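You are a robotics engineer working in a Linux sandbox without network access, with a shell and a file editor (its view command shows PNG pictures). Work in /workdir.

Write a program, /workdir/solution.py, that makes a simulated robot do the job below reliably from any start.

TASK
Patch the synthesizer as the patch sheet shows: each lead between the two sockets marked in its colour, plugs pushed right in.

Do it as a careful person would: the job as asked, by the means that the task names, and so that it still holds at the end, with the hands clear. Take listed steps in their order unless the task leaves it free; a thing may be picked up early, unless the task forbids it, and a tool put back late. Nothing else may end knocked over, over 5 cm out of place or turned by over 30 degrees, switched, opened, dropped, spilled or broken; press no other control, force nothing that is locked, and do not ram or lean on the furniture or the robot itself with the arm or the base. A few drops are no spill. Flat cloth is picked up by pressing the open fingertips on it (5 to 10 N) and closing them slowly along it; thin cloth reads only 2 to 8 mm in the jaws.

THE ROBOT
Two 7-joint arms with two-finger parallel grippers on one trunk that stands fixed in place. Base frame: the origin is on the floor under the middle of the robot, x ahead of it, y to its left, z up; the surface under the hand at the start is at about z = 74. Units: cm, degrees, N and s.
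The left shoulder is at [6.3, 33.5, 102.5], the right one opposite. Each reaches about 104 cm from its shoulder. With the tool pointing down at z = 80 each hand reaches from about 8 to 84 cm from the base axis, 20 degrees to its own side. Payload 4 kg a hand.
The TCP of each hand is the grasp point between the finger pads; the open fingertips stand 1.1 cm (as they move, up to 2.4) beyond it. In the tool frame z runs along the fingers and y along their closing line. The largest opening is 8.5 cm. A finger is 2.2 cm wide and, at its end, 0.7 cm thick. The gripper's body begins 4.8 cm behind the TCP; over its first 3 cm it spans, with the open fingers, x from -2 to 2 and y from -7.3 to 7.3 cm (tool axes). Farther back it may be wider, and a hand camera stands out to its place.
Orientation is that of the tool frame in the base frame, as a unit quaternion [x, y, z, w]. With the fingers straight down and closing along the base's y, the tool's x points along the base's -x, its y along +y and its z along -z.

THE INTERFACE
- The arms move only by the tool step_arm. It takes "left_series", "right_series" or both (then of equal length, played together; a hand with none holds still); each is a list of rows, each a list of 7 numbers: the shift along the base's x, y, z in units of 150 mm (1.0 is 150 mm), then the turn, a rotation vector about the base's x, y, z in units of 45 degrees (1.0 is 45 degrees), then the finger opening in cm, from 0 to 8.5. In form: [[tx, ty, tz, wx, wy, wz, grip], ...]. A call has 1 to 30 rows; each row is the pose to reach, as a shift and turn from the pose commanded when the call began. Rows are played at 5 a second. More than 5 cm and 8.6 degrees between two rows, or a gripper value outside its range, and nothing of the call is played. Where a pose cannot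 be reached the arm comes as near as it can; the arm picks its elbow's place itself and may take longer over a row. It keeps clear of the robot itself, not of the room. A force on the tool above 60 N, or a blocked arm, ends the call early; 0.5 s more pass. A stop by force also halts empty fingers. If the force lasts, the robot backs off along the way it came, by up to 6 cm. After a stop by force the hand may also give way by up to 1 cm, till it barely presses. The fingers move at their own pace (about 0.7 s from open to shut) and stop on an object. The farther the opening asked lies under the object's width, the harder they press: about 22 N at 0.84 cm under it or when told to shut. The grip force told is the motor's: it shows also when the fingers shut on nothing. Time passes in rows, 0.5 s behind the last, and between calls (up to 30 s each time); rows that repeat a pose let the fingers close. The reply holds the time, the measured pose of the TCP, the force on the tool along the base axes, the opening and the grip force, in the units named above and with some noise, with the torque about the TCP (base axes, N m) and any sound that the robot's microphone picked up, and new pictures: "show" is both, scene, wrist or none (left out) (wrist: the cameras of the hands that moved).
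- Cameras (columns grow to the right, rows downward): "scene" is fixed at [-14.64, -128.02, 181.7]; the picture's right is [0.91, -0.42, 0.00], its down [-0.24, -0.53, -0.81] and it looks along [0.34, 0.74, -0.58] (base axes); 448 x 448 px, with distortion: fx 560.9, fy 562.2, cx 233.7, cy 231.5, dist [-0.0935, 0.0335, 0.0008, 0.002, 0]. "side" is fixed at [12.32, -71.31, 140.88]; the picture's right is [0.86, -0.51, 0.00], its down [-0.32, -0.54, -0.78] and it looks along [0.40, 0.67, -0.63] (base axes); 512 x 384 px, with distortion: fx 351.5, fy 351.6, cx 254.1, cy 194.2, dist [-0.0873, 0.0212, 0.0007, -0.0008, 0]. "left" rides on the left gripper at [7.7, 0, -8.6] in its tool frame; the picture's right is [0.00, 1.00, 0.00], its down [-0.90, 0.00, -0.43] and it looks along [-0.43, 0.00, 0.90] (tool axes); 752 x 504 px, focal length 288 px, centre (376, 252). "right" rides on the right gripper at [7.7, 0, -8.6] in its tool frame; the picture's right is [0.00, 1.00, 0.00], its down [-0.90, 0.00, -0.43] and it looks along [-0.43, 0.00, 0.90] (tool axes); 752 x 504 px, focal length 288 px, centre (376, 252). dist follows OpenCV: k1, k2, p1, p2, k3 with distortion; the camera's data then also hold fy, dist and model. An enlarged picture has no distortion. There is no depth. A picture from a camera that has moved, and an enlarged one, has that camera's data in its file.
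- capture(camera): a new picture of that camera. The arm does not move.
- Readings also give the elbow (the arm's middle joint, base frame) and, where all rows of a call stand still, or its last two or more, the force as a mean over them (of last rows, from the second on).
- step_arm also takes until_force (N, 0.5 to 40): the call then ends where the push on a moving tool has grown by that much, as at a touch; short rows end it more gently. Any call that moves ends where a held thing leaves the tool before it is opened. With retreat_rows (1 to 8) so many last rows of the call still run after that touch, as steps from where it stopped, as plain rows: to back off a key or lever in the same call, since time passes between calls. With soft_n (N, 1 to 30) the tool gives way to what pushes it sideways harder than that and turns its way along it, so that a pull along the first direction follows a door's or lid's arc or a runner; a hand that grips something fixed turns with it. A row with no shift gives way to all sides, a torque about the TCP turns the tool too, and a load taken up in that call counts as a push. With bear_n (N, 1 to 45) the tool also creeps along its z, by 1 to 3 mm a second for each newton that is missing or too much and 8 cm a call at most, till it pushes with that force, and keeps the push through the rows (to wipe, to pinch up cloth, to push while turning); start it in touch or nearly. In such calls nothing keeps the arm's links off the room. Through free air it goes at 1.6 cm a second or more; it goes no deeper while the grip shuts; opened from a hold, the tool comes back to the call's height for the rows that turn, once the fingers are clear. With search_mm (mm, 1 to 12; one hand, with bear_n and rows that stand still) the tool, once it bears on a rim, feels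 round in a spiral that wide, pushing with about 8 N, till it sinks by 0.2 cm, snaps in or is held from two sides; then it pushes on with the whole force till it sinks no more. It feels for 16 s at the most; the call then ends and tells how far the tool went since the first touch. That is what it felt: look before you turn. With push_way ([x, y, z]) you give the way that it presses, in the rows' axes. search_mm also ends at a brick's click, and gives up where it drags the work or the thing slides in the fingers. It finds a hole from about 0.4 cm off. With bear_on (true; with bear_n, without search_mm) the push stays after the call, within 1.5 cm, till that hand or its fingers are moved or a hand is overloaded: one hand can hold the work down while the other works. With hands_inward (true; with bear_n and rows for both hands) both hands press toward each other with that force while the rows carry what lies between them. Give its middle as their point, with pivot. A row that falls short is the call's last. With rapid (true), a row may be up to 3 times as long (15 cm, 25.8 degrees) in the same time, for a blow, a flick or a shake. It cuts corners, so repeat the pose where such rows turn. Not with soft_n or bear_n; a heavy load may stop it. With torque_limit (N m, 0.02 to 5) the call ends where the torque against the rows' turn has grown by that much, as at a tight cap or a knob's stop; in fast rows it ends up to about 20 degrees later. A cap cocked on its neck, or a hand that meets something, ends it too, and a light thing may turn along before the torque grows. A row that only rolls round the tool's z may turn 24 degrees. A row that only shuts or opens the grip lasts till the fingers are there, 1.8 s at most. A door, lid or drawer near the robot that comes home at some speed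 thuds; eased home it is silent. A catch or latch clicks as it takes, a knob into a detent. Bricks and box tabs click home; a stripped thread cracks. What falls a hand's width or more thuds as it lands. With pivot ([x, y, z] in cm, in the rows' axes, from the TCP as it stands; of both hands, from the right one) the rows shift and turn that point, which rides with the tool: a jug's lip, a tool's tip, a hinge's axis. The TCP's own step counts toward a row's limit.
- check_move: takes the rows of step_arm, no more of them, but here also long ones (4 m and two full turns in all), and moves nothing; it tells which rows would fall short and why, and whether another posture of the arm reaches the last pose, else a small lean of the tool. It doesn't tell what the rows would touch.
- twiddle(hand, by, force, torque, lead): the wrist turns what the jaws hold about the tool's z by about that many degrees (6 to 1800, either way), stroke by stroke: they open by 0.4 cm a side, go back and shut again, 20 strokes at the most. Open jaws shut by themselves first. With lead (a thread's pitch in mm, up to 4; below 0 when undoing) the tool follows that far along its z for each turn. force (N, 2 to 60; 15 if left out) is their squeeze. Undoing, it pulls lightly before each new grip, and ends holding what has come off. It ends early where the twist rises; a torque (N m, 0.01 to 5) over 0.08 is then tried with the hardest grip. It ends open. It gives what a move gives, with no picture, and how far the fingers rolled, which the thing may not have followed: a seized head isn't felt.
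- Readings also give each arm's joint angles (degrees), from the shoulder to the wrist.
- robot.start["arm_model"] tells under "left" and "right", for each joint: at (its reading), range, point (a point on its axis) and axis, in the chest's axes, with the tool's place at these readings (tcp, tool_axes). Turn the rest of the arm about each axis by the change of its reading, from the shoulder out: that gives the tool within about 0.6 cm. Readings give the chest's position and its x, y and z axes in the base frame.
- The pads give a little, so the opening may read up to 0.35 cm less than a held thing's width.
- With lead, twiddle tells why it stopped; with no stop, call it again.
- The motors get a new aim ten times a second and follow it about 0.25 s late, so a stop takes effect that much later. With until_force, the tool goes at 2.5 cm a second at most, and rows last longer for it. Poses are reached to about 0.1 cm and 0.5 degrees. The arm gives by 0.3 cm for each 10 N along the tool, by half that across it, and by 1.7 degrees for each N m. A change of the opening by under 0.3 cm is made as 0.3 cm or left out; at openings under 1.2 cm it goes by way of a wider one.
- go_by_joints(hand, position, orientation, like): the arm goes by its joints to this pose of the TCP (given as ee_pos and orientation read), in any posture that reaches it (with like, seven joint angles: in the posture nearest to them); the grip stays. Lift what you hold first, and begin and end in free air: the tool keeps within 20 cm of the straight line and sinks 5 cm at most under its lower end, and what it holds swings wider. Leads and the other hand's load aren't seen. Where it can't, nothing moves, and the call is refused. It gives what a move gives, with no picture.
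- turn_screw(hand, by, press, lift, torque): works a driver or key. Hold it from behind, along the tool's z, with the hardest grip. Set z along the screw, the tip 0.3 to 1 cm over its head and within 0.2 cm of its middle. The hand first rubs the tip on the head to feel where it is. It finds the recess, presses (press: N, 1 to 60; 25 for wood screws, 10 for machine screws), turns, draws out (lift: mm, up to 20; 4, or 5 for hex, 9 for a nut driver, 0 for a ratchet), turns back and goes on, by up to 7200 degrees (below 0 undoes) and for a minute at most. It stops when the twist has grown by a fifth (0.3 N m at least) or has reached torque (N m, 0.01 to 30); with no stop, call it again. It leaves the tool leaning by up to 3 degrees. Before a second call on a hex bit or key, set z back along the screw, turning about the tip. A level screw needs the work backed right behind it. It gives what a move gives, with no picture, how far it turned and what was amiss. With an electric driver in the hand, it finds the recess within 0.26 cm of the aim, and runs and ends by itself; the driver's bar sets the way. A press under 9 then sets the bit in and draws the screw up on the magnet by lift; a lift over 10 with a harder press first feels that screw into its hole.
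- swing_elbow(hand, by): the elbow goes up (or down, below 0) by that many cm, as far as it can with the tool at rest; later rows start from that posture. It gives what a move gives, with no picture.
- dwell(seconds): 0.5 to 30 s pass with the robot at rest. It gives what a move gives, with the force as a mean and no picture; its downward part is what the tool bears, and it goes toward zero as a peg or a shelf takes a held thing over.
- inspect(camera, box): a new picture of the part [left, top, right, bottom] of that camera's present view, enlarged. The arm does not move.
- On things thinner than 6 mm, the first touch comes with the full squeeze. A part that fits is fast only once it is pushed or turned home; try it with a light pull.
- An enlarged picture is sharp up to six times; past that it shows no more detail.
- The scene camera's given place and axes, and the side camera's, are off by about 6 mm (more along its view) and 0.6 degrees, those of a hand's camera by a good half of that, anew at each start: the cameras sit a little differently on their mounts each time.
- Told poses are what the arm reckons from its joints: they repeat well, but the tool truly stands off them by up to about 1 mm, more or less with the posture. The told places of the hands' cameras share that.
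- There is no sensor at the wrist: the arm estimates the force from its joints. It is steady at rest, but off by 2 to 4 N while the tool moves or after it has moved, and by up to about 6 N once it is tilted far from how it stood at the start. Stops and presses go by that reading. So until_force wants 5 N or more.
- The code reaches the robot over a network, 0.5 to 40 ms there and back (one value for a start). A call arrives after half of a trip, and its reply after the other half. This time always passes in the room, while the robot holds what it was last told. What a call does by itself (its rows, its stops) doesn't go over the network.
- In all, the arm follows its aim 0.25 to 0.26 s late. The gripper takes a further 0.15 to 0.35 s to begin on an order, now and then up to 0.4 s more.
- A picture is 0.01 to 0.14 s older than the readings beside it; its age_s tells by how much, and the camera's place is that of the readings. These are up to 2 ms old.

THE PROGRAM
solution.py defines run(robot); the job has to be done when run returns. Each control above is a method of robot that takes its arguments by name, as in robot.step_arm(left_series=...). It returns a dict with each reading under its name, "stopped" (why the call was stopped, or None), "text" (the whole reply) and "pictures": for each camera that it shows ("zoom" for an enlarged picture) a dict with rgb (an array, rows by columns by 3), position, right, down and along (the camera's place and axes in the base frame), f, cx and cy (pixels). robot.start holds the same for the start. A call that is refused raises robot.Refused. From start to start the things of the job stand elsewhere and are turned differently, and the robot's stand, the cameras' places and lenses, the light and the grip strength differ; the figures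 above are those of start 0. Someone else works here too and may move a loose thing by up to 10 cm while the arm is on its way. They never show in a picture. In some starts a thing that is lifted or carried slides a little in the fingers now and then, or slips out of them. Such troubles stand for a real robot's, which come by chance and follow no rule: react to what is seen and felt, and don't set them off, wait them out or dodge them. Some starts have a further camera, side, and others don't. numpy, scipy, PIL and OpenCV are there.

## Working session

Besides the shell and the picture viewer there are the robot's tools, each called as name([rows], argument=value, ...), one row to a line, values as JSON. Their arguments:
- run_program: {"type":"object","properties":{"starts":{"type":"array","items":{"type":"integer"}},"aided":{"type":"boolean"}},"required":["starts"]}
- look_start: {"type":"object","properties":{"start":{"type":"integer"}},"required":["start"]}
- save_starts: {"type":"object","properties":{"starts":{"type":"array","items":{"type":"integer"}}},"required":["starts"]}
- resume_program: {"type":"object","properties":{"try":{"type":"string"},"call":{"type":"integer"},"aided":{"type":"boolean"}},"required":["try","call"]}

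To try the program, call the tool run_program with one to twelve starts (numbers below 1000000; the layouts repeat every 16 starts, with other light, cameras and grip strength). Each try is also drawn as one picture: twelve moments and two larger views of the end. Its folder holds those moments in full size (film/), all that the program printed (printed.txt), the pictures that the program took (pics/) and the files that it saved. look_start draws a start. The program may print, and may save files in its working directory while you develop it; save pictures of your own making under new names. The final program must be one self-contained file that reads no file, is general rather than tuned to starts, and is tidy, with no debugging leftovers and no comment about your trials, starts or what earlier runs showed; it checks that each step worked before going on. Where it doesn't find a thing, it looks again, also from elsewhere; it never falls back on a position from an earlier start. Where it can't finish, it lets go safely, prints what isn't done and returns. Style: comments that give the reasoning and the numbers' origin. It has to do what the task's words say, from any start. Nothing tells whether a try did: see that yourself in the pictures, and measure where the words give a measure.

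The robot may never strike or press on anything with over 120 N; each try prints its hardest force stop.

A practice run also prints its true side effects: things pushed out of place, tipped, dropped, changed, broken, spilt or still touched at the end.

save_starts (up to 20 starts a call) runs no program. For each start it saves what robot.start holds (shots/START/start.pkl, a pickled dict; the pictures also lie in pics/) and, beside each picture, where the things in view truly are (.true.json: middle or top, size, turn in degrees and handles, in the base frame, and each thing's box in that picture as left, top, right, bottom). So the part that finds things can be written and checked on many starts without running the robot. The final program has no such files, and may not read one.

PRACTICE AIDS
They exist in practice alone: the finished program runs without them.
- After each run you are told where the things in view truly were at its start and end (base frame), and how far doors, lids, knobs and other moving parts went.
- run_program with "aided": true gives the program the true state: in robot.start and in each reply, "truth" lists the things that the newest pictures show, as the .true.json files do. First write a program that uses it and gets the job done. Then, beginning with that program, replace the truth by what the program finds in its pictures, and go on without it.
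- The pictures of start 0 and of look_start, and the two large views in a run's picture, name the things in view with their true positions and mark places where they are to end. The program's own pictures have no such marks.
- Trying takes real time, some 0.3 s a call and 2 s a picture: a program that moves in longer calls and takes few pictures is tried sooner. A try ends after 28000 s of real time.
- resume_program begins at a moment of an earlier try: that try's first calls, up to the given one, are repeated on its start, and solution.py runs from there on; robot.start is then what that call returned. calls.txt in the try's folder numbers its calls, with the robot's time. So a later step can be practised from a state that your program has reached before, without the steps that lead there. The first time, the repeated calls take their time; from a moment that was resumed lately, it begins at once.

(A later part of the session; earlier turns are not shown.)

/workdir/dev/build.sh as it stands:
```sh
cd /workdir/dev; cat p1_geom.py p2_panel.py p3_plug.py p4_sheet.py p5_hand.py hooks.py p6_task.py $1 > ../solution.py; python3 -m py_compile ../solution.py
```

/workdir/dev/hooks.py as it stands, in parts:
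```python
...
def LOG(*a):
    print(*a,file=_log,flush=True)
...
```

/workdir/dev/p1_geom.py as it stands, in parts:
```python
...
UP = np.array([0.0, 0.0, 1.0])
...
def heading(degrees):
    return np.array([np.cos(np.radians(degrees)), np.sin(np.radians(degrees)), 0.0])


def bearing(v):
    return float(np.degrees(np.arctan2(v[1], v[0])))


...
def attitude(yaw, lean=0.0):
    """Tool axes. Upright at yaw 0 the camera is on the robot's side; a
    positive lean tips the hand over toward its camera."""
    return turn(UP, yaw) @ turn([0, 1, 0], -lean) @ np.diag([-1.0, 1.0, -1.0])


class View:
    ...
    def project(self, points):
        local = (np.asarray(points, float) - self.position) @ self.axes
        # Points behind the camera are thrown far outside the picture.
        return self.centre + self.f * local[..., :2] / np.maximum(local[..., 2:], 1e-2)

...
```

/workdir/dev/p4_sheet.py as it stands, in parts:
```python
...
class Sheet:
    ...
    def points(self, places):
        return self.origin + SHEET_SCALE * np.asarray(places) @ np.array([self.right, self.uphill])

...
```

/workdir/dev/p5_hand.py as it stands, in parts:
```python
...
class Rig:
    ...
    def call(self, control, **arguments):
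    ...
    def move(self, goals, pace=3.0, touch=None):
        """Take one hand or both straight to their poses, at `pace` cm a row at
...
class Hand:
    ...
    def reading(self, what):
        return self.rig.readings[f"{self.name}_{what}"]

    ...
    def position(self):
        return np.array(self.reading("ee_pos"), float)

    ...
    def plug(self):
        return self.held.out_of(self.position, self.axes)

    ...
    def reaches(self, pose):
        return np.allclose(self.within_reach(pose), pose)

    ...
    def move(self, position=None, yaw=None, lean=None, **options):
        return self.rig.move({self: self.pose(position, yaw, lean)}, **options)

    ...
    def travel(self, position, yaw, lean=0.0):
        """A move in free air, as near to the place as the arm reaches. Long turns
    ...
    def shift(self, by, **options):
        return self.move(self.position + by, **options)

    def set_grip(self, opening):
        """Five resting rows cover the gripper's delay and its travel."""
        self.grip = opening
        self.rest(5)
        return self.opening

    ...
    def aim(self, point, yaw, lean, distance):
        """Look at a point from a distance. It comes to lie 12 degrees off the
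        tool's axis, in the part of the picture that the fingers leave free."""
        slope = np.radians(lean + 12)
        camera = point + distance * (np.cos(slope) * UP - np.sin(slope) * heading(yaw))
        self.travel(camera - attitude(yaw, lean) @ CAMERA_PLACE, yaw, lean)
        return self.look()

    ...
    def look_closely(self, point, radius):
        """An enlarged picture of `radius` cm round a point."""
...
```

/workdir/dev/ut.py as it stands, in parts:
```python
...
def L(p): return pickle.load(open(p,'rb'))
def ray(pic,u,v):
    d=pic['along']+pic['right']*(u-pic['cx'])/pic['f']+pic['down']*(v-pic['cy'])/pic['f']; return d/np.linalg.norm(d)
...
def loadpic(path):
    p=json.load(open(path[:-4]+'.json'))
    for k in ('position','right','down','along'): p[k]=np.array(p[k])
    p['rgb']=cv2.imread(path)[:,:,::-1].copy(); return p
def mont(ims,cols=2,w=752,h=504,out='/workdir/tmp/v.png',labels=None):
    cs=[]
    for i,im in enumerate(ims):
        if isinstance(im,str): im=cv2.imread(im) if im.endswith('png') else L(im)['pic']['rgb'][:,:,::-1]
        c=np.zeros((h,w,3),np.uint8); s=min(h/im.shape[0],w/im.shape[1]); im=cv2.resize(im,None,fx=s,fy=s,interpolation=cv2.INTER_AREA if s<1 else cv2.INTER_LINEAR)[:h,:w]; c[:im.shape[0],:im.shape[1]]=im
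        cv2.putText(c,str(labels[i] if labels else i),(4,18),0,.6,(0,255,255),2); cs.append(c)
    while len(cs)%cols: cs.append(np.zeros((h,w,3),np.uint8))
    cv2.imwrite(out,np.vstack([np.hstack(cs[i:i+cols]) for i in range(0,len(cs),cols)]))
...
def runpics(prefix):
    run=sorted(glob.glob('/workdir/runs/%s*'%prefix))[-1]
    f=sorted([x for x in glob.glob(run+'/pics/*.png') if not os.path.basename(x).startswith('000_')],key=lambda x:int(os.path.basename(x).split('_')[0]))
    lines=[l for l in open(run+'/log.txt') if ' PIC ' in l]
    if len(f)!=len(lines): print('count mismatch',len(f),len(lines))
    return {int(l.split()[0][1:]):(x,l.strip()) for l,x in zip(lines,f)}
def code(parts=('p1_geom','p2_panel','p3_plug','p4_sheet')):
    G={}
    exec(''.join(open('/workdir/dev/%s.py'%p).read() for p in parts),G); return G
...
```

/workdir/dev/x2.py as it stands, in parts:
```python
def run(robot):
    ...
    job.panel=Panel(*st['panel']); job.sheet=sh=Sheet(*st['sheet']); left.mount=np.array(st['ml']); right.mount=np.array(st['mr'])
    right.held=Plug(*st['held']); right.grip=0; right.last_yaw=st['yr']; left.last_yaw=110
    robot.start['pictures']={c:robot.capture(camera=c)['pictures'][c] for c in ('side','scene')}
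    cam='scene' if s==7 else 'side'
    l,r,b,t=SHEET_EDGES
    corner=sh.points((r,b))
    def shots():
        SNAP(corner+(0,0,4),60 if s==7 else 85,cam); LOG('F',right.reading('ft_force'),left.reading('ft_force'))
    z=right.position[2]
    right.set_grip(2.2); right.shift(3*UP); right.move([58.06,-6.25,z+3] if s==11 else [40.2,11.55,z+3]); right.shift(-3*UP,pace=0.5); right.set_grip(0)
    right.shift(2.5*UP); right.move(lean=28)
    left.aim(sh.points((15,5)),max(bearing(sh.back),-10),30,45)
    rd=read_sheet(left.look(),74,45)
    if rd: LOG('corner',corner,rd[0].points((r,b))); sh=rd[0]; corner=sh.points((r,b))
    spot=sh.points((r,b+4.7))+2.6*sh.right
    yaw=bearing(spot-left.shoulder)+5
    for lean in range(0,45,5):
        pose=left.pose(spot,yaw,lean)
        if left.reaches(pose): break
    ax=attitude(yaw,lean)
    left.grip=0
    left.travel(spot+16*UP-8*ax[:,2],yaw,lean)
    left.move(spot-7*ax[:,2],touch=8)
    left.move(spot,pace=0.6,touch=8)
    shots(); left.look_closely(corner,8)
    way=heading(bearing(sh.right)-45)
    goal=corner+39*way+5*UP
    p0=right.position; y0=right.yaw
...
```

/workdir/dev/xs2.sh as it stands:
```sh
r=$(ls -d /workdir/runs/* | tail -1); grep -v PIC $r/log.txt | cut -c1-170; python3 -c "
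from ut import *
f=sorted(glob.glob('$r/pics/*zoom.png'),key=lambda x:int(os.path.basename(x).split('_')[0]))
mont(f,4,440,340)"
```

```bash
cd /workdir/dev; sh xs2.sh | tail -n +12 | cut -c1-150
```

```text
#13 t=124 step_ l travel>glide p=[ 67.62  -9.77 103.16] y=-30 l=20 F=[2.0, 1.2, -4.5] w=0.0 g=24.6 q=31 53 -19 30 19 78 169 
#14 t=131 step_ l glide p=[ 68.54 -10.42  86.75] y=-30 l=20 F=[3.6, -1.3, -2.2] w=0.0 g=24.3 q=29 59 -18 50 22 54 164 
#15 t=134 step_ l glide p=[ 69.85 -11.09  82.95] y=-30 l=19 F=[5.7, -1.5, -1.9] w=0.0 g=24.5 q=29 64 -18 44 22 55 166 stopped in row 12 (left hand): t
F [-0.7, 1.0, -3.0] [5.7, -1.5, -1.9]
#18 t=138 step_ r glide p=[55.45 -9.2  79.26] y=2 l=24 F=[6.1, 1.8, -3.0] w=0.64 g=28.9 q=37 41 8 108 30 13 121 
F [6.1, 1.8, -3.0] [-1.7, -2.5, -1.4]
#20 t=141 step_ r glide p=[ 52.99 -12.11  79.57] y=10 l=21 F=[11.2, 5.0, -2.2] w=0.64 g=28.7 q=27 37 -0 113 34 11 130 
F [11.2, 5.0, -2.2] [-5.6, -4.8, 1.9]
#22 t=145 step_ r glide p=[ 49.46 -15.72  79.28] y=17 l=15 F=[2.4, -0.2, -1.4] w=0.0 g=24.1 q=14 36 -12 117 36 15 141 stopped in row 17 (right hand): 
```

View /workdir/tmp/v.png

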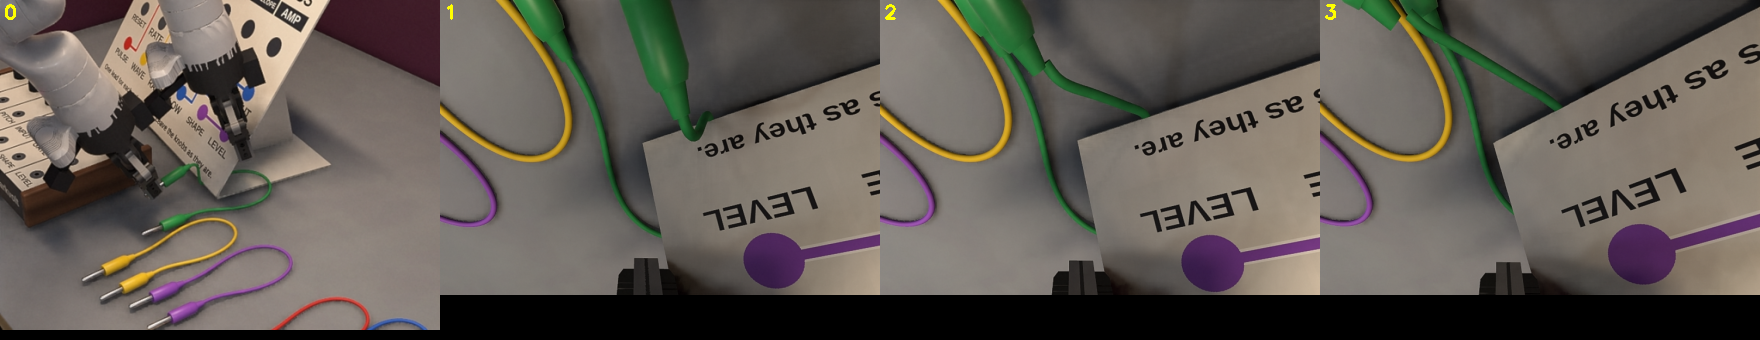

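```bash
cd /workdir/dev; python3 - <<'E'
s=open('x2.py').read()
a=s.index("    z=right.position[2]"); b=s.index("\nSTATES=")
s=s[:a]+'''    z=right.position[2]
    right.set_grip(2.2); right.shift(3*UP); right.move([58.06,-6.25,z+3] if s==11 else [40.2,11.55,z+3]); right.shift(-3*UP,pace=0.5); right.set_grip(0)
    left.aim(corner,-20,25,32)
    left.look_closely(corner,8)
    right.shift(0.3*UP)
    way=heading(bearing(sh.right)-60)
    p0=right.position; y0=right.yaw
    for k in range(1,8):
        ok=right.move(p0+way*k*2,yaw=y0+min(25,8*k),pace=0.4,touch=14)
        left.look_closely(corner,8)
        if not ok: break
'''+s[b:]
open('x3.py','w').write(s)
E
sh build.sh x3.py
```

```text
(no output)
```

resume_program(try="021_start11", call=49)

```text
start 11: the program crashed; ended at 115 s after 10 calls; force stops 0; side effects: green lead b is still touched; picture: runs/030_start11/film.png
truly, at the start (base frame, cm): red patch lead middle [60.8, -34.8, 74.3]; red plug middle [49.5, -35.7, 74.7], turned -97.0 degrees; red plug middle [50.0, -31.8, 74.7], turned 83.0 degrees; yellow patch lead middle [58.7, -15.0, 74.3]; yellow plug middle [47.6, -17.0, 74.7], turned -90.0 degrees; yellow plug middle [47.6, -13.0, 74.7], turned 90.0 degrees; green patch lead middle [71.1, -10.5, 74.5]; green plug middle [60.0, -10.4, 74.7], turned -96.0 degrees; green plug middle [60.4, -6.5, 74.7], turned 84.0 degrees; blue patch lead middle [63.7, -41.6, 74.4]; blue plug middle [52.6, -43.4, 74.7], turned -90.0 degrees; blue plug middle [52.6, -39.4, 74.7], turned 90.0 degrees; purple patch lead middle [60.5, -22.9, 74.3]; purple plug middle [49.3, -24.2, 74.7], turned -94.0 degrees; purple plug middle [49.5, -20.2, 74.7], turned 87.0 degrees; synthesizer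 amp knob middle [58.2, 3.7, 80.0], turned to 135.0 degrees (shut 0.0, open 270.0)
truly, at the end (base frame, cm): red patch lead middle [60.8, -34.8, 74.3]; red plug middle [49.5, -35.7, 74.7], turned -97.0 degrees; red plug middle [50.0, -31.8, 74.7], turned 83.0 degrees; yellow patch lead middle [58.7, -14.9, 74.3]; yellow plug middle [47.6, -17.0, 74.7], turned -90.0 degrees; yellow plug middle [47.5, -13.0, 74.7], turned 90.0 degrees; green patch lead middle [71.1, -10.5, 74.5]; green plug middle [60.0, -10.4, 74.7], turned -97.0 degrees; green plug middle [60.4, -6.6, 74.7], turned 85.0 degrees; blue patch lead middle [63.7, -41.6, 74.4]; blue plug middle [52.6, -43.4, 74.7], turned -90.0 degrees; blue plug middle [52.6, -39.4, 74.7], turned 90.0 degrees; purple patch lead middle [60.5, -22.9, 74.3]; purple plug middle [49.3, -24.2, 74.7], turned -94.0 degrees; purple plug middle [49.5, -20.2, 74.7], turned 87.0 degrees; synthesizer amp knob middle [58.2, 3.7, 80.0], turned to 135.0 degrees (shut 0.0, open 270.0)
truly, parts that move: synthesizer amp knob turns from 0 (shut) to 270 (open) degrees: 135 at the start, 135 to 135 on the way, 135 at the end
Traceback (most recent call last):
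  File "solution.py", line 1640, in run
    left.aim(corner,-20,25,32)
    ~~~~~~~~^^^^^^^^^^^^^^^^^^
  File "solution.py", line 852, in aim
    self.travel(camera - attitude(yaw, lean) @ CAMERA_PLACE, yaw, lean)
    ~~~~~~~~~~~^^^^^^^^^^^^^^^^^^^^^^^^^^^^^^^^^^^^^^^^^^^^^^^^^^^^^^^^
  File "solution.py", line 818, in travel
    self.go(pose)
    ~~~~~~~^^^^^^
  File "solution.py", line 805, in go
    return self.rig.move({self: pose}, **options)
           ~~~~~~~~~~~~~^^^^^^^^^^^^^^^^^^^^^^^^^
  File "solution.py", line 686, in move
    raise Trouble("a hand fell short of its pose")
<run_path>.Trouble: a hand fell short of its pose
```

```bash
cd /workdir/dev; sh xs2.sh | tail -n +8 | cut -c1-150
```

```text
  short left [ 60.3  -5.7  95.6 -20.    0. ] [-3.4 11.8  6.8 45.7  0.4]
#8 t=115 step_ l travel>glide p=[ 57.     6.05 102.43] y=26 l=0 F=[-0.2, -0.2, -1.7] w=8.52 g=0.0 q=23 39 -12 55 8 86 122 left hand out of reach, appr
  short left [ 60.3  -5.7  95.6 -20.    0. ] [-3.3 11.8  6.8 45.8  0.3]Traceback (most recent call last):
  File "<string>", line 4, in <module>
    mont(f,4,440,340)
    ~~~~^^^^^^^^^^^^^
  File "/workdir/dev/ut.py", line 27, in mont
    cv2.imwrite(out,np.vstack([np.hstack(cs[i:i+cols]) for i in range(0,len(cs),cols)]))
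                    ~~~~~~~~~^^^^^^^^^^^^^^^^^^^^^^^^^^^^^^^^^^^^^^^^^^^^^^^^^^^^^^^^^^
    return _nx.concatenate(arrs, 0, dtype=dtype, casting=casting)
           ~~~~~~~~~~~~~~~^^^^^^^^^^^^^^^^^^^^^^^^^^^^^^^^^^^^^^^
ValueError: need at least one array to concatenate
```

View /workdir/tmp/v.png

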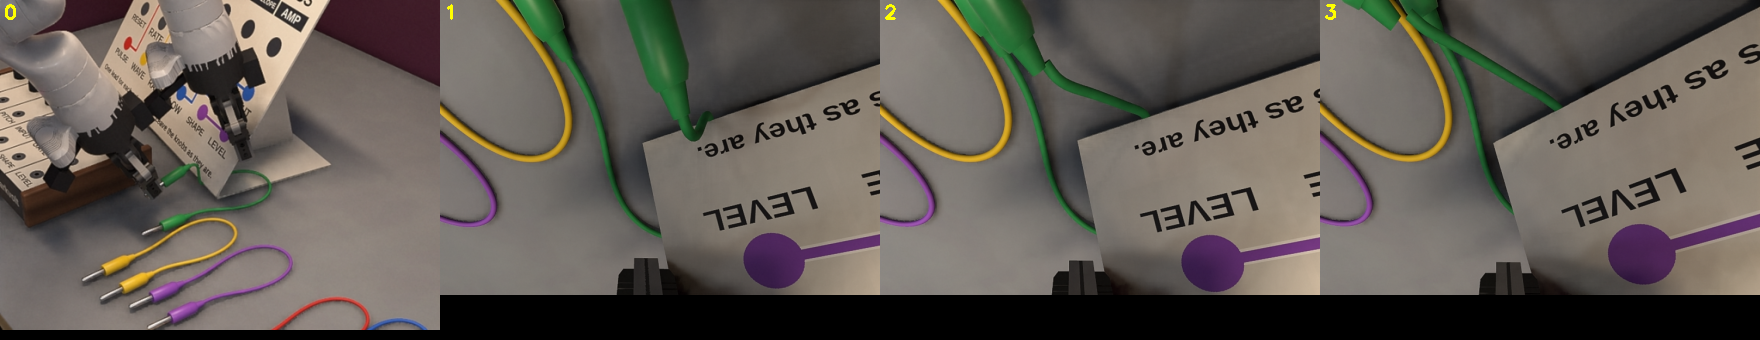

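```bash
cd /workdir/dev; sed -i 's/    left.aim(corner,-20,25,32)/    left.travel(corner+(-9,19,18),-50,25)/' x3.py; sh build.sh x3.py
```

```text
(no output)
```

resume_program(try="021_start11", call=49)

```text
start 11: the program ran to its end; ended at 138 s after 27 calls; force stops 0; side effects: yellow lead b is still touched; green lead b is still touched; picture: runs/031_start11/film.png
truly, at the start (base frame, cm): red patch lead middle [60.8, -34.8, 74.3]; red plug middle [49.5, -35.7, 74.7], turned -97.0 degrees; red plug middle [50.0, -31.8, 74.7], turned 83.0 degrees; yellow patch lead middle [58.7, -15.0, 74.3]; yellow plug middle [47.6, -17.0, 74.7], turned -90.0 degrees; yellow plug middle [47.6, -13.0, 74.7], turned 90.0 degrees; green patch lead middle [71.1, -10.5, 74.5]; green plug middle [60.0, -10.4, 74.7], turned -96.0 degrees; green plug middle [60.4, -6.5, 74.7], turned 84.0 degrees; blue patch lead middle [63.7, -41.6, 74.4]; blue plug middle [52.6, -43.4, 74.7], turned -90.0 degrees; blue plug middle [52.6, -39.4, 74.7], turned 90.0 degrees; purple patch lead middle [60.5, -22.9, 74.3]; purple plug middle [49.3, -24.2, 74.7], turned -94.0 degrees; purple plug middle [49.5, -20.2, 74.7], turned 87.0 degrees; synthesizer amp knob middle [58.2, 3.7, 80.0], turned to 135.0 degrees (shut 0.0, open 270.0)
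truly, at the end (base frame, cm): red patch lead middle [60.8, -34.8, 74.3]; red plug middle [49.5, -35.7, 74.7], turned -97.0 degrees; red plug middle [50.0, -31.8, 74.7], turned 83.0 degrees; yellow patch lead middle [56.8, -17.3, 74.3]; yellow plug middle [46.9, -16.8, 74.7], turned -106.0 degrees; yellow plug middle [44.9, -14.0, 74.7], turned 79.0 degrees; green patch lead middle [59.7, -12.3, 74.6]; green plug middle [50.1, -12.9, 74.7], turned -100.0 degrees; green plug middle [47.4, -11.3, 75.0], turned 109.0 degrees; blue patch lead middle [63.7, -41.6, 74.4]; blue plug middle [52.6, -43.4, 74.7], turned -90.0 degrees; blue plug middle [52.6, -39.4, 74.7], turned 90.0 degrees; purple patch lead middle [60.3, -23.8, 74.4]; purple plug middle [49.3, -24.2, 74.7], turned 87.0 degrees; purple plug middle [49.3, -20.3, 74.7], turned 77.0 degrees; synthesizer envelope knob middle [58.3, 9.0, 80.0], turned to 135.0 degrees (shut 0.0, open 270.0)
truly, parts that move: synthesizer amp knob turns from 0 (shut) to 270 (open) degrees: 135 at the start, 135 to 135 on the way, 135 at the end; synthesizer envelope knob turns from 0 (shut) to 270 (open) degrees: 135 at the start, 135 to 135 on the way, 135 at the end
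```

```bash
cd /workdir/dev; sh xs2.sh | tail -n +8 | cut -c1-150
```

```text
#8 t=120 swing l travel>glide>mind_elbow p=[60.76  9.44 93.28] y=-50 l=-0 F=[1.8, -0.3, -2.7] w=8.52 g=0.1 q=31 45 16 62 -12 76 -146 left hand out of 
#9 t=122 step_ l travel>glide p=[60.82  9.33 93.17] y=-50 l=25 F=[3.0, -0.3, -2.7] w=8.52 g=0.2 q=20 31 6 92 -27 38 -127 
#11 t=123 step_ r shift>glide p=[58.06 -6.29 77.07] y=-7 l=0 F=[0.2, -1.4, -0.3] w=0.64 g=28.5 q=22 54 -10 75 11 52 139 
#12 t=125 step_ r glide p=[56.26 -7.07 77.04] y=2 l=0 F=[1.8, -0.4, -1.5] w=0.64 g=28.2 q=20 52 -13 80 13 50 145 
#14 t=127 step_ r glide p=[54.36 -7.94 77.08] y=9 l=-0 F=[2.3, -0.5, -0.6] w=0.64 g=28.8 q=20 50 -14 84 14 47 151 
#16 t=130 step_ r glide p=[52.62 -8.64 77.07] y=17 l=0 F=[1.3, -0.8, -0.4] w=0.64 g=28.6 q=18 49 -16 89 17 45 156 
#18 t=132 step_ r glide p=[50.74 -9.63 77.07] y=19 l=0 F=[0.9, 0.6, -0.2] w=0.64 g=28.6 q=18 47 -16 94 18 42 156 
#20 t=134 step_ r glide p=[ 48.97 -10.22  77.1 ] y=19 l=0 F=[4.0, -0.1, -0.4] w=0.64 g=28.5 q=18 45 -16 98 18 39 155 
#22 t=136 step_ r glide p=[ 47.12 -11.14  77.06] y=18 l=0 F=[5.6, -0.5, -1.3] w=0.64 g=28.0 q=18 44 -16 102 19 37 154 
#24 t=138 step_ r glide p=[ 45.15 -11.96  77.05] y=18 l=0 F=[2.5, -0.9, -0.6] w=0.64 g=28.8 q=17 42 -16 106 19 34 153 
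```

View /workdir/tmp/v.png

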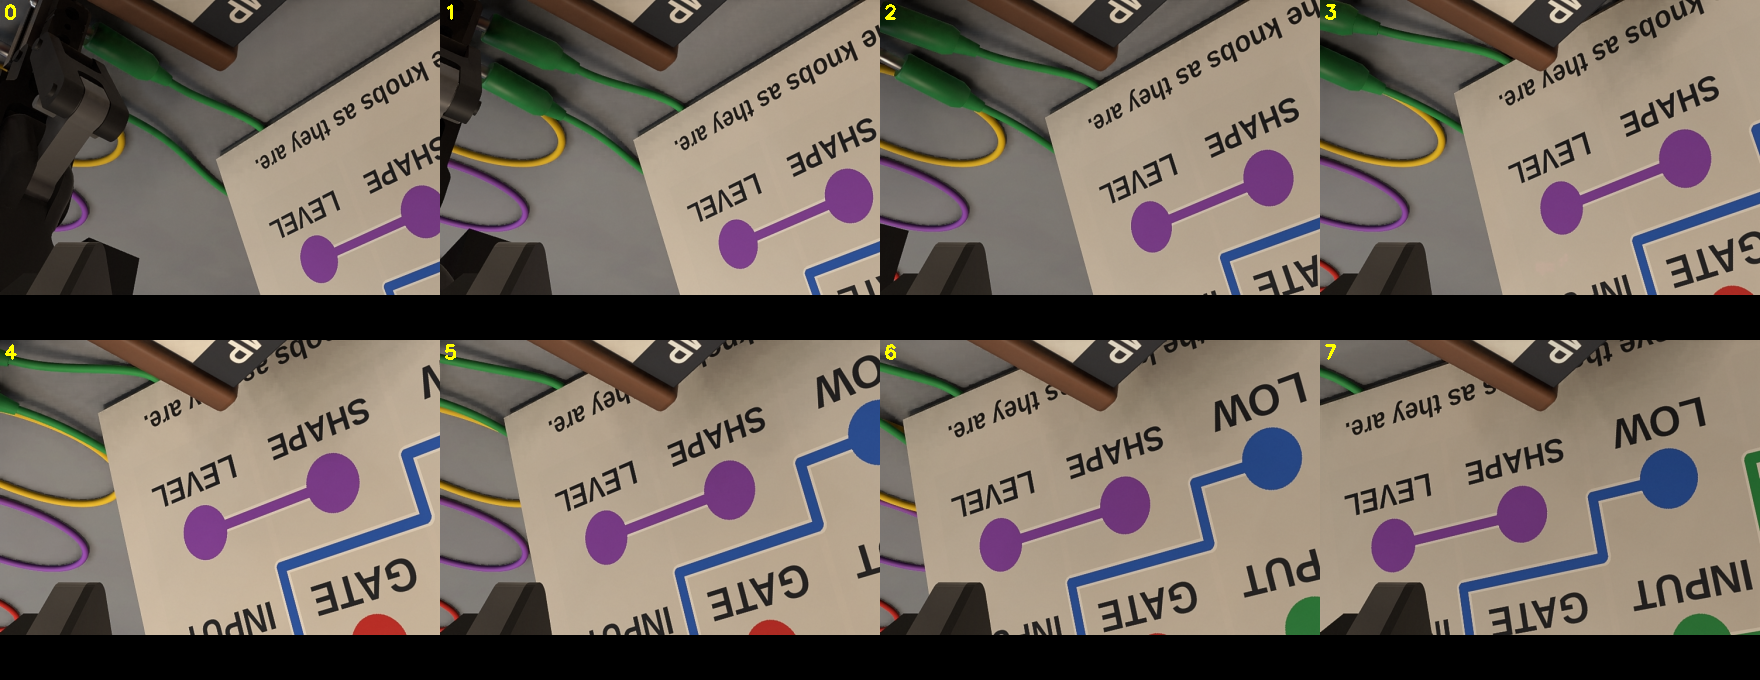

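```bash
cd /workdir/dev; python3 - <<'E'
s=open('x2.py').read()
a=s.index("    z=right.position[2]"); b=s.index("\nSTATES=")
s=s[:a]+'''    plug=right.plug
    right.set_grip(3.0); right.shift(2.5*UP); right.shift(-4.2*plug.axis); right.shift(-2.5*UP,pace=0.5); right.set_grip(0)
    right.shift(1.5*UP)
    corner=np.array([69.26,-10.34,75.21]); sh.origin+=(-0.53,-0.71,0)
    way=heading(bearing(sh.right)+6)
    right.move(corner*(1,1,0)+(0,0,78)+16*way-4*sh.back,yaw=right.yaw+15,lean=8,touch=10)
    spot=sh.points((r,b+3.2))+2.4*sh.right+0.5*sh.back
    yaw=bearing(spot-left.shoulder)+15
    for lean in range(0,45,5):
        pose=left.pose(spot,yaw,lean)
        if left.reaches(pose): break
    ax=attitude(yaw,lean)
    left.grip=0
    left.travel(spot+16*UP-8*ax[:,2],yaw,lean)
    left.move(spot-7*ax[:,2],touch=8)
    left.move(spot,pace=0.6,touch=8)
    shots(); left.look_closely(corner,7)
    right.move(corner*(1,1,0)+(0,0,77.5)+19*way,touch=10)
    for k in range(16):
        ok=right.shift(1.0*way,pace=0.25,touch=25)
        if k>0 and k%2 or not ok: left.look_closely(corner,7)
        LOG('F',right.reading('ft_force'),left.reading('ft_force'))
        if not ok or np.linalg.norm(right.reading('ft_force'))>32: break
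    shots()
'''+s[b:]
open('x2.py','w').write(s)
E
sh build.sh x2.py
```

```text
(no output)
```

resume_program(try="021_start11", call=49)

```text
start 11: the program ran to its end; ended at 166 s after 38 calls; force stops 0; side effects: green lead a is still touched; patch sheet is still touched; patch sheet does not stay where it was left; picture: runs/032_start11/film.png
truly, at the start (base frame, cm): red patch lead middle [60.8, -34.8, 74.3]; red plug middle [49.5, -35.7, 74.7], turned -97.0 degrees; red plug middle [50.0, -31.8, 74.7], turned 83.0 degrees; yellow patch lead middle [58.7, -15.0, 74.3]; yellow plug middle [47.6, -17.0, 74.7], turned -90.0 degrees; yellow plug middle [47.6, -13.0, 74.7], turned 90.0 degrees; green patch lead middle [71.1, -10.5, 74.5]; green plug middle [60.0, -10.4, 74.7], turned -96.0 degrees; green plug middle [60.4, -6.5, 74.7], turned 84.0 degrees; blue patch lead middle [63.7, -41.6, 74.4]; blue plug middle [52.6, -43.4, 74.7], turned -90.0 degrees; blue plug middle [52.6, -39.4, 74.7], turned 90.0 degrees; purple patch lead middle [60.5, -22.9, 74.3]; purple plug middle [49.3, -24.2, 74.7], turned -94.0 degrees; purple plug middle [49.5, -20.2, 74.7], turned 87.0 degrees; synthesizer amp knob middle [58.2, 3.7, 80.0], turned to 135.0 degrees (shut 0.0, open 270.0)
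truly, at the end (base frame, cm): red patch lead middle [61.9, -37.0, 74.3]; red plug middle [50.1, -35.7, 74.7], turned -105.0 degrees; red plug middle [52.3, -31.8, 74.7], turned 71.0 degrees; yellow patch lead middle [58.7, -14.6, 74.3]; yellow plug middle [47.6, -17.0, 74.7], turned -90.0 degrees; yellow plug middle [47.6, -13.0, 74.7], turned 92.0 degrees; green patch lead middle [69.8, -22.4, 75.2]; green plug middle [67.4, -39.4, 75.0], turned -8.0 degrees; green plug middle [62.1, -6.1, 75.0], turned -115.0 degrees; blue patch lead middle [63.6, -44.0, 74.4]; blue plug middle [52.5, -44.5, 74.7], turned -96.0 degrees; blue plug middle [52.7, -39.3, 74.7], turned 76.0 degrees; purple patch lead middle [60.5, -22.9, 74.3]; purple plug middle [49.3, -24.2, 74.7], turned -94.0 degrees; purple plug middle [49.5, -20.2, 74.7], turned 87.0 degrees; synthesizer amp knob middle [58.2, 3.7, 80.0], turned to 135.0 degrees (shut 0.0, open 270.0)
truly, parts that move: synthesizer amp knob turns from 0 (shut) to 270 (open) degrees: 135 at the start, 135 to 135 on the way, 135 at the end; synthesizer envelope knob turns from 0 (shut) to 270 (open) degrees: 135 at the start, 135 to 135 on the way, 135 at the end
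```

```bash
cd /workdir/dev; sh xs2.sh | tail -n +8 | grep -v "^#.*shift" | cut -c1-150
```

```text
#8 t=118 swing r glide>mind_elbow p=[ 65.27 -25.89  77.98] y=9 l=8 F=[1.0, -0.7, -0.5] w=1.4 g=30.1 q=-3 51 -17 82 20 42 167 right hand out of reach, 
#9 t=122 step_ l travel>glide p=[ 55.44  10.43 105.9 ] y=41 l=-0 F=[0.6, 1.6, -2.8] w=0.0 g=25.0 q=20 34 -9 58 5 89 112 
#10 t=125 step_ l travel>glide p=[59.74 -5.31 97.59] y=-20 l=-0 F=[1.0, 0.0, -0.3] w=0.0 g=24.3 q=31 57 -19 30 16 95 160 
#11 t=126 step_ l travel>glide p=[ 67.29 -10.75 101.31] y=-20 l=20 F=[1.3, -0.6, -0.8] w=0.0 g=23.9 q=34 54 -17 31 21 77 158 
#12 t=134 step_ l glide p=[ 69.21 -12.21  85.12] y=-20 l=20 F=[1.6, -0.1, -1.7] w=0.0 g=24.2 q=33 63 -16 43 24 57 153 
#13 t=138 step_ l glide p=[ 71.46 -12.93  78.53] y=-20 l=20 F=[1.1, -1.0, -2.1] w=0.0 g=24.0 q=33 71 -15 36 24 55 154 
F [1.5, -0.8, -1.0] [1.1, -1.0, -2.1]
#16 t=140 step_ r glide p=[ 69.14 -29.35  77.41] y=9 l=8 F=[0.2, -0.1, 0.2] w=1.4 g=29.8 q=-10 58 -27 72 30 49 166 
F [-0.1, 1.1, 0.3] [1.0, -1.1, -1.8]
F [0.3, 1.5, -0.8] [0.9, -1.1, -2.0]
F [0.7, 1.7, -1.3] [1.3, -1.6, -1.9]
F [1.5, 4.6, -0.9] [1.5, -3.9, -1.6]
F [0.3, 7.6, -1.1] [3.9, -6.3, -2.5]
F [-0.1, 10.1, -2.1] [1.8, -10.4, -3.4]
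F [1.5, 13.8, -1.9] [3.1, -13.6, -2.2]
F [0.7, 17.1, -1.0] [2.6, -16.4, -2.3]
F [0.1, 18.8, -1.2] [4.7, -19.5, -1.1]
F [-0.2, 22.8, -0.8] [3.9, -23.2, -1.4]
F [-0.1, 26.4, -1.2] [3.4, -24.4, -2.1]
F [-0.2, 29.7, -0.8] [3.8, -26.7, -0.9]
F [0.2, 32.1, -1.5] [5.4, -29.5, -1.9]
F [0.2, 32.1, -1.5] [5.4, -29.5, -1.9]
```

View /workdir/tmp/v.png

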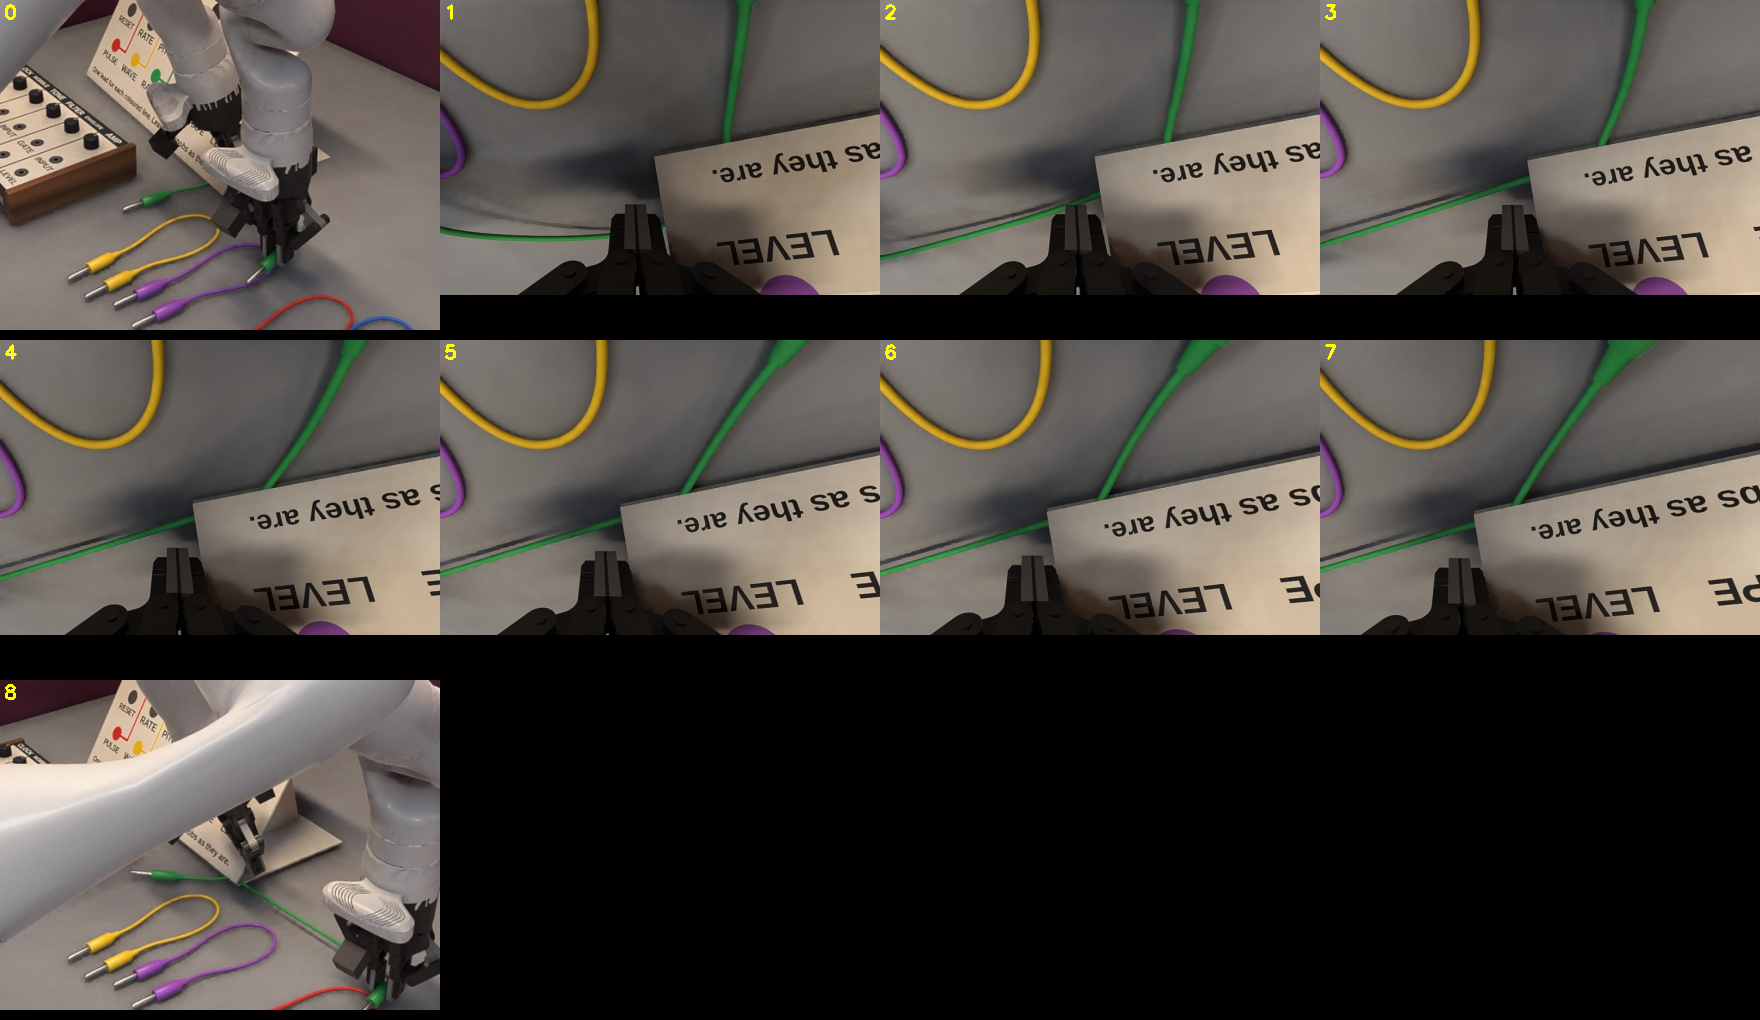

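```bash
cd /workdir/dev; python3 - <<'E'
s=open('x2.py').read()
a=s.index("    for k in range(16):"); b=s.index("\nSTATES=")
s=s[:a]+'''    n=0
    for k in range(40):
        f=np.linalg.norm(right.reading('ft_force'))
        if f<24: right.shift(1.0*way,pace=0.25,touch=25)
        else:
            right.rig.call('dwell',seconds=10); n+=1; left.look_closely(corner,5)
        LOG('F',right.position,right.reading('ft_force'),left.reading('ft_force'))
        if n>=9 or right.position[1]<-46: break
    left.look_closely(corner,5); shots()
'''+s[b:]
open('x2.py','w').write(s)
E
sh build.sh x2.py
```

```text
(no output)
```

resume_program(try="021_start11", call=49)

```text
start 11: the program ran to its end; ended at 184 s after 39 calls; force stops 0; side effects: green lead a is still touched; picture: runs/033_start11/film.png
truly, at the start (base frame, cm): red patch lead middle [60.8, -34.8, 74.3]; red plug middle [49.5, -35.7, 74.7], turned -97.0 degrees; red plug middle [50.0, -31.8, 74.7], turned 83.0 degrees; yellow patch lead middle [58.7, -15.0, 74.3]; yellow plug middle [47.6, -17.0, 74.7], turned -90.0 degrees; yellow plug middle [47.6, -13.0, 74.7], turned 90.0 degrees; green patch lead middle [71.1, -10.5, 74.5]; green plug middle [60.0, -10.4, 74.7], turned -96.0 degrees; green plug middle [60.4, -6.5, 74.7], turned 84.0 degrees; blue patch lead middle [63.7, -41.6, 74.4]; blue plug middle [52.6, -43.4, 74.7], turned -90.0 degrees; blue plug middle [52.6, -39.4, 74.7], turned 90.0 degrees; purple patch lead middle [60.5, -22.9, 74.3]; purple plug middle [49.3, -24.2, 74.7], turned -94.0 degrees; purple plug middle [49.5, -20.2, 74.7], turned 87.0 degrees; synthesizer amp knob middle [58.2, 3.7, 80.0], turned to 135.0 degrees (shut 0.0, open 270.0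)
truly, at the end (base frame, cm): red patch lead middle [61.0, -35.2, 74.3]; red plug middle [49.5, -35.7, 74.7], turned -98.0 degrees; red plug middle [50.5, -31.7, 74.7], turned 80.0 degrees; yellow patch lead middle [58.7, -16.0, 74.3]; yellow plug middle [47.6, -16.9, 74.7], turned -95.0 degrees; yellow plug middle [47.8, -12.9, 74.7], turned 84.0 degrees; green patch lead middle [68.8, -31.3, 76.0]; green plug middle [67.5, -46.7, 75.3], turned -38.0 degrees; green plug middle [65.4, -12.5, 74.7], turned 6.0 degrees; blue patch lead middle [63.7, -41.9, 74.3]; blue plug middle [52.6, -43.4, 74.7], turned -91.0 degrees; blue plug middle [52.5, -39.4, 74.7], turned 88.0 degrees; purple patch lead middle [60.5, -23.1, 74.3]; purple plug middle [49.3, -24.2, 74.7], turned -94.0 degrees; purple plug middle [49.5, -20.2, 74.7], turned 86.0 degrees; synthesizer amp knob middle [58.2, 3.7, 80.0], turned to 135.0 degrees (shut 0.0, open 270.0)
truly, parts that move: synthesizer amp knob turns from 0 (shut) to 270 (open) degrees: 135 at the start, 135 to 135 on the way, 135 at the end; synthesizer envelope knob turns from 0 (shut) to 270 (open) degrees: 135 at the start, 135 to 135 on the way, 135 at the end
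```

```bash
cd /workdir/dev; sh xs2.sh | tail -n +18 | grep -v "^#" | cut -c1-150
```

```text
F [ 69.2  -31.3   77.57] [0.9, 0.7, -1.0] [2.3, -0.4, -3.3]
F [ 69.13 -32.35  77.48] [0.7, 1.3, -1.5] [2.1, -0.5, -3.3]
F [ 69.14 -33.07  77.48] [1.7, 3.7, -1.3] [2.9, -2.0, -3.6]
F [ 69.11 -33.83  77.44] [1.1, 7.7, -1.5] [2.2, -4.6, -1.3]
F [ 69.18 -34.51  77.43] [0.4, 9.9, -1.7] [1.5, -10.1, -2.1]
F [ 69.15 -35.17  77.37] [1.4, 13.3, -0.6] [1.1, -11.9, -3.6]
F [ 69.13 -35.97  77.39] [1.5, 14.9, -0.1] [5.0, -14.4, -2.8]
F [ 69.15 -36.64  77.36] [0.0, 17.9, -2.5] [2.2, -17.0, -2.6]
F [ 69.11 -37.29  77.44] [-0.1, 21.8, -1.0] [2.5, -16.8, -1.3]
F [ 69.12 -38.03  77.38] [-0.1, 24.3, -1.3] [3.5, -21.8, -1.1]
F [ 69.13 -38.96  77.36] [0.7, 16.3, -2.5] [4.0, -17.6, -3.1]
F [ 69.18 -39.48  77.39] [0.8, 19.6, -1.8] [4.1, -17.2, -2.2]
F [ 69.11 -40.19  77.38] [1.5, 22.6, -1.9] [3.1, -21.0, -2.0]
F [ 69.13 -43.34  77.47] [1.5, -0.3, -1.8] [1.5, -0.4, -2.6]
F [ 69.16 -44.38  77.46] [1.3, 0.1, -1.2] [1.3, -0.3, -2.8]
F [ 69.2  -45.33  77.48] [1.2, 1.0, -2.6] [1.3, -0.2, -2.8]
F [ 69.17 -46.37  77.51] [1.5, -0.5, -2.9] [1.3, -0.4, -2.9]
F [1.5, -0.5, -2.9] [1.3, -0.4, -2.9]
```

View /workdir/tmp/v.png

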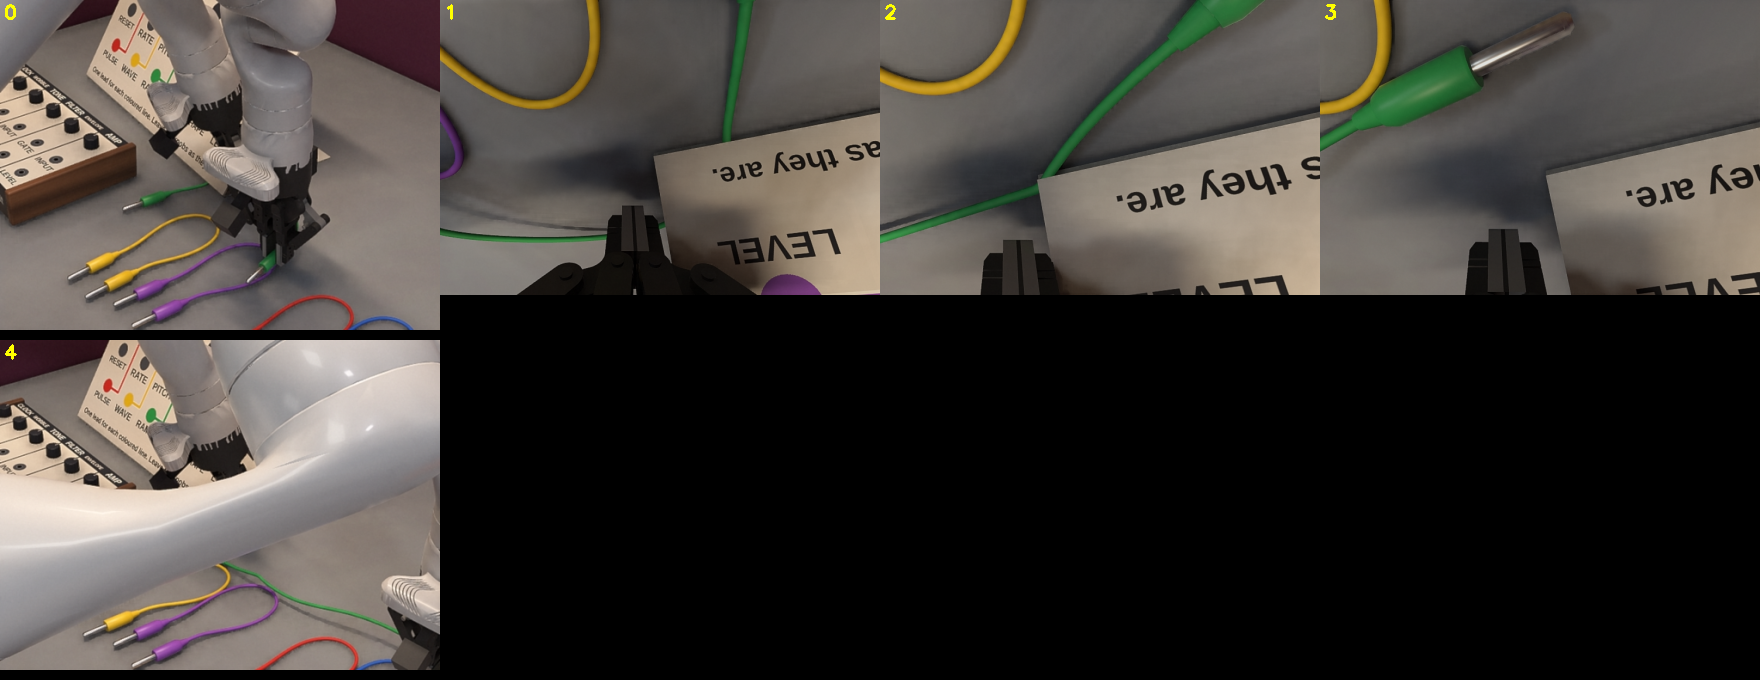

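```bash
cd /workdir/dev; python3 - <<'E'
from ut import *
G=code()
r='/workdir/runs/027_start11'
f=sorted(glob.glob(r+'/pics/*zoom.png'),key=lambda x:int(os.path.basename(x).split('_')[0]))
st=L('/workdir/runs/021_start11/state.pkl')
ps=[loadpic(x) for x in f]; s=ps[0]['rgb'].shape[1]/620; print(ps[0]['rgb'].shape)
V=[G['View'](p,st['mr']) for p in ps]
def T(obs):
    A=np.zeros((3,3));b=np.zeros(3)
    for v,u in obs:
        d=v.ray(np.array(u)*s); d/=np.linalg.norm(d);M=np.eye(3)-np.outer(d,d);A+=M;b+=M@v.position
    return np.linalg.solve(A,b)
print('corner',T([(V[0],(266,153)),(V[1],(945-620,135)),(V[2],(1428-1240,172))]))
print('cross',T([(V[0],(285,228)),(V[1],(892-620,220)),(V[2],(1547-1240,238))]))
# all layouts: crossings in the read_patch view
ims=[];lab=[]
for run in sorted(glob.glob('/workdir/runs/020*'))+sorted(glob.glob('/workdir/runs/01[0-5]*')):
    try: P=runpics(os.path.basename(run))
    except Exception as e: continue
    ks=[k for k in P if 'read_patch' in P[k][1]]
    if not ks: continue
    n=int(run.split('start')[1])%16
    if n in lab: continue
    v=G['View'](loadpic(P[ks[-1]][0])); rd=G['read_sheet'](v,74,45)
    if not rd: continue
    sh=rd[0]; c=sh.points((30.1,-6.6)); im=v.rgb[:,:,::-1].copy()
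    xs=np.arange(-42,3,0.2)
    for back in (-0.6,-1.4):
        for q in v.project(c+np.outer(xs,sh.right)+back*sh.back): cv2.circle(im,tuple(q.round().astype(int).tolist()),0,(255,255,0),-1)
    u=v.project(c).astype(int); im=im[max(0,u[1]-70):u[1]+70,max(0,u[0]-90):u[0]+130]
    ims.append(im); lab.append(n); print(n,c.round(1),round(G['bearing'](sh.back)))
mont(ims,4,440,280,labels=lab)
E
```

```text
(504, 752, 3)
corner [ 69.6  -11.16  74.52]
cross [69.91 -7.61 74.37]
0 [66.5 -6.4 74.6] 7
1 [56.6 -8.7 74.6] -7
2 [65.6 -9.5 74.6] 2
3 [66.4 -5.7 74.6] 4
4 [ 61.4 -10.7  74.6] -3
5 [61.2 13.2 74.6] 3
7 [56.8  3.2 74.6] -10
9 [60.7 -0.7 74.6] -2
10 [57.2  8.4 74.6] -14
11 [ 69.2 -10.8  74.6] -6
13 [62.   1.7 74.6] 7
15 [72.5  1.3 74.6] 18
6 [60.4  5.4 74.6] 5
8 [65.7 -9.1 74.6] 16
12 [59.2 -0.2 74.6] -16
14 [64.1  8.5 74.6] -11
```

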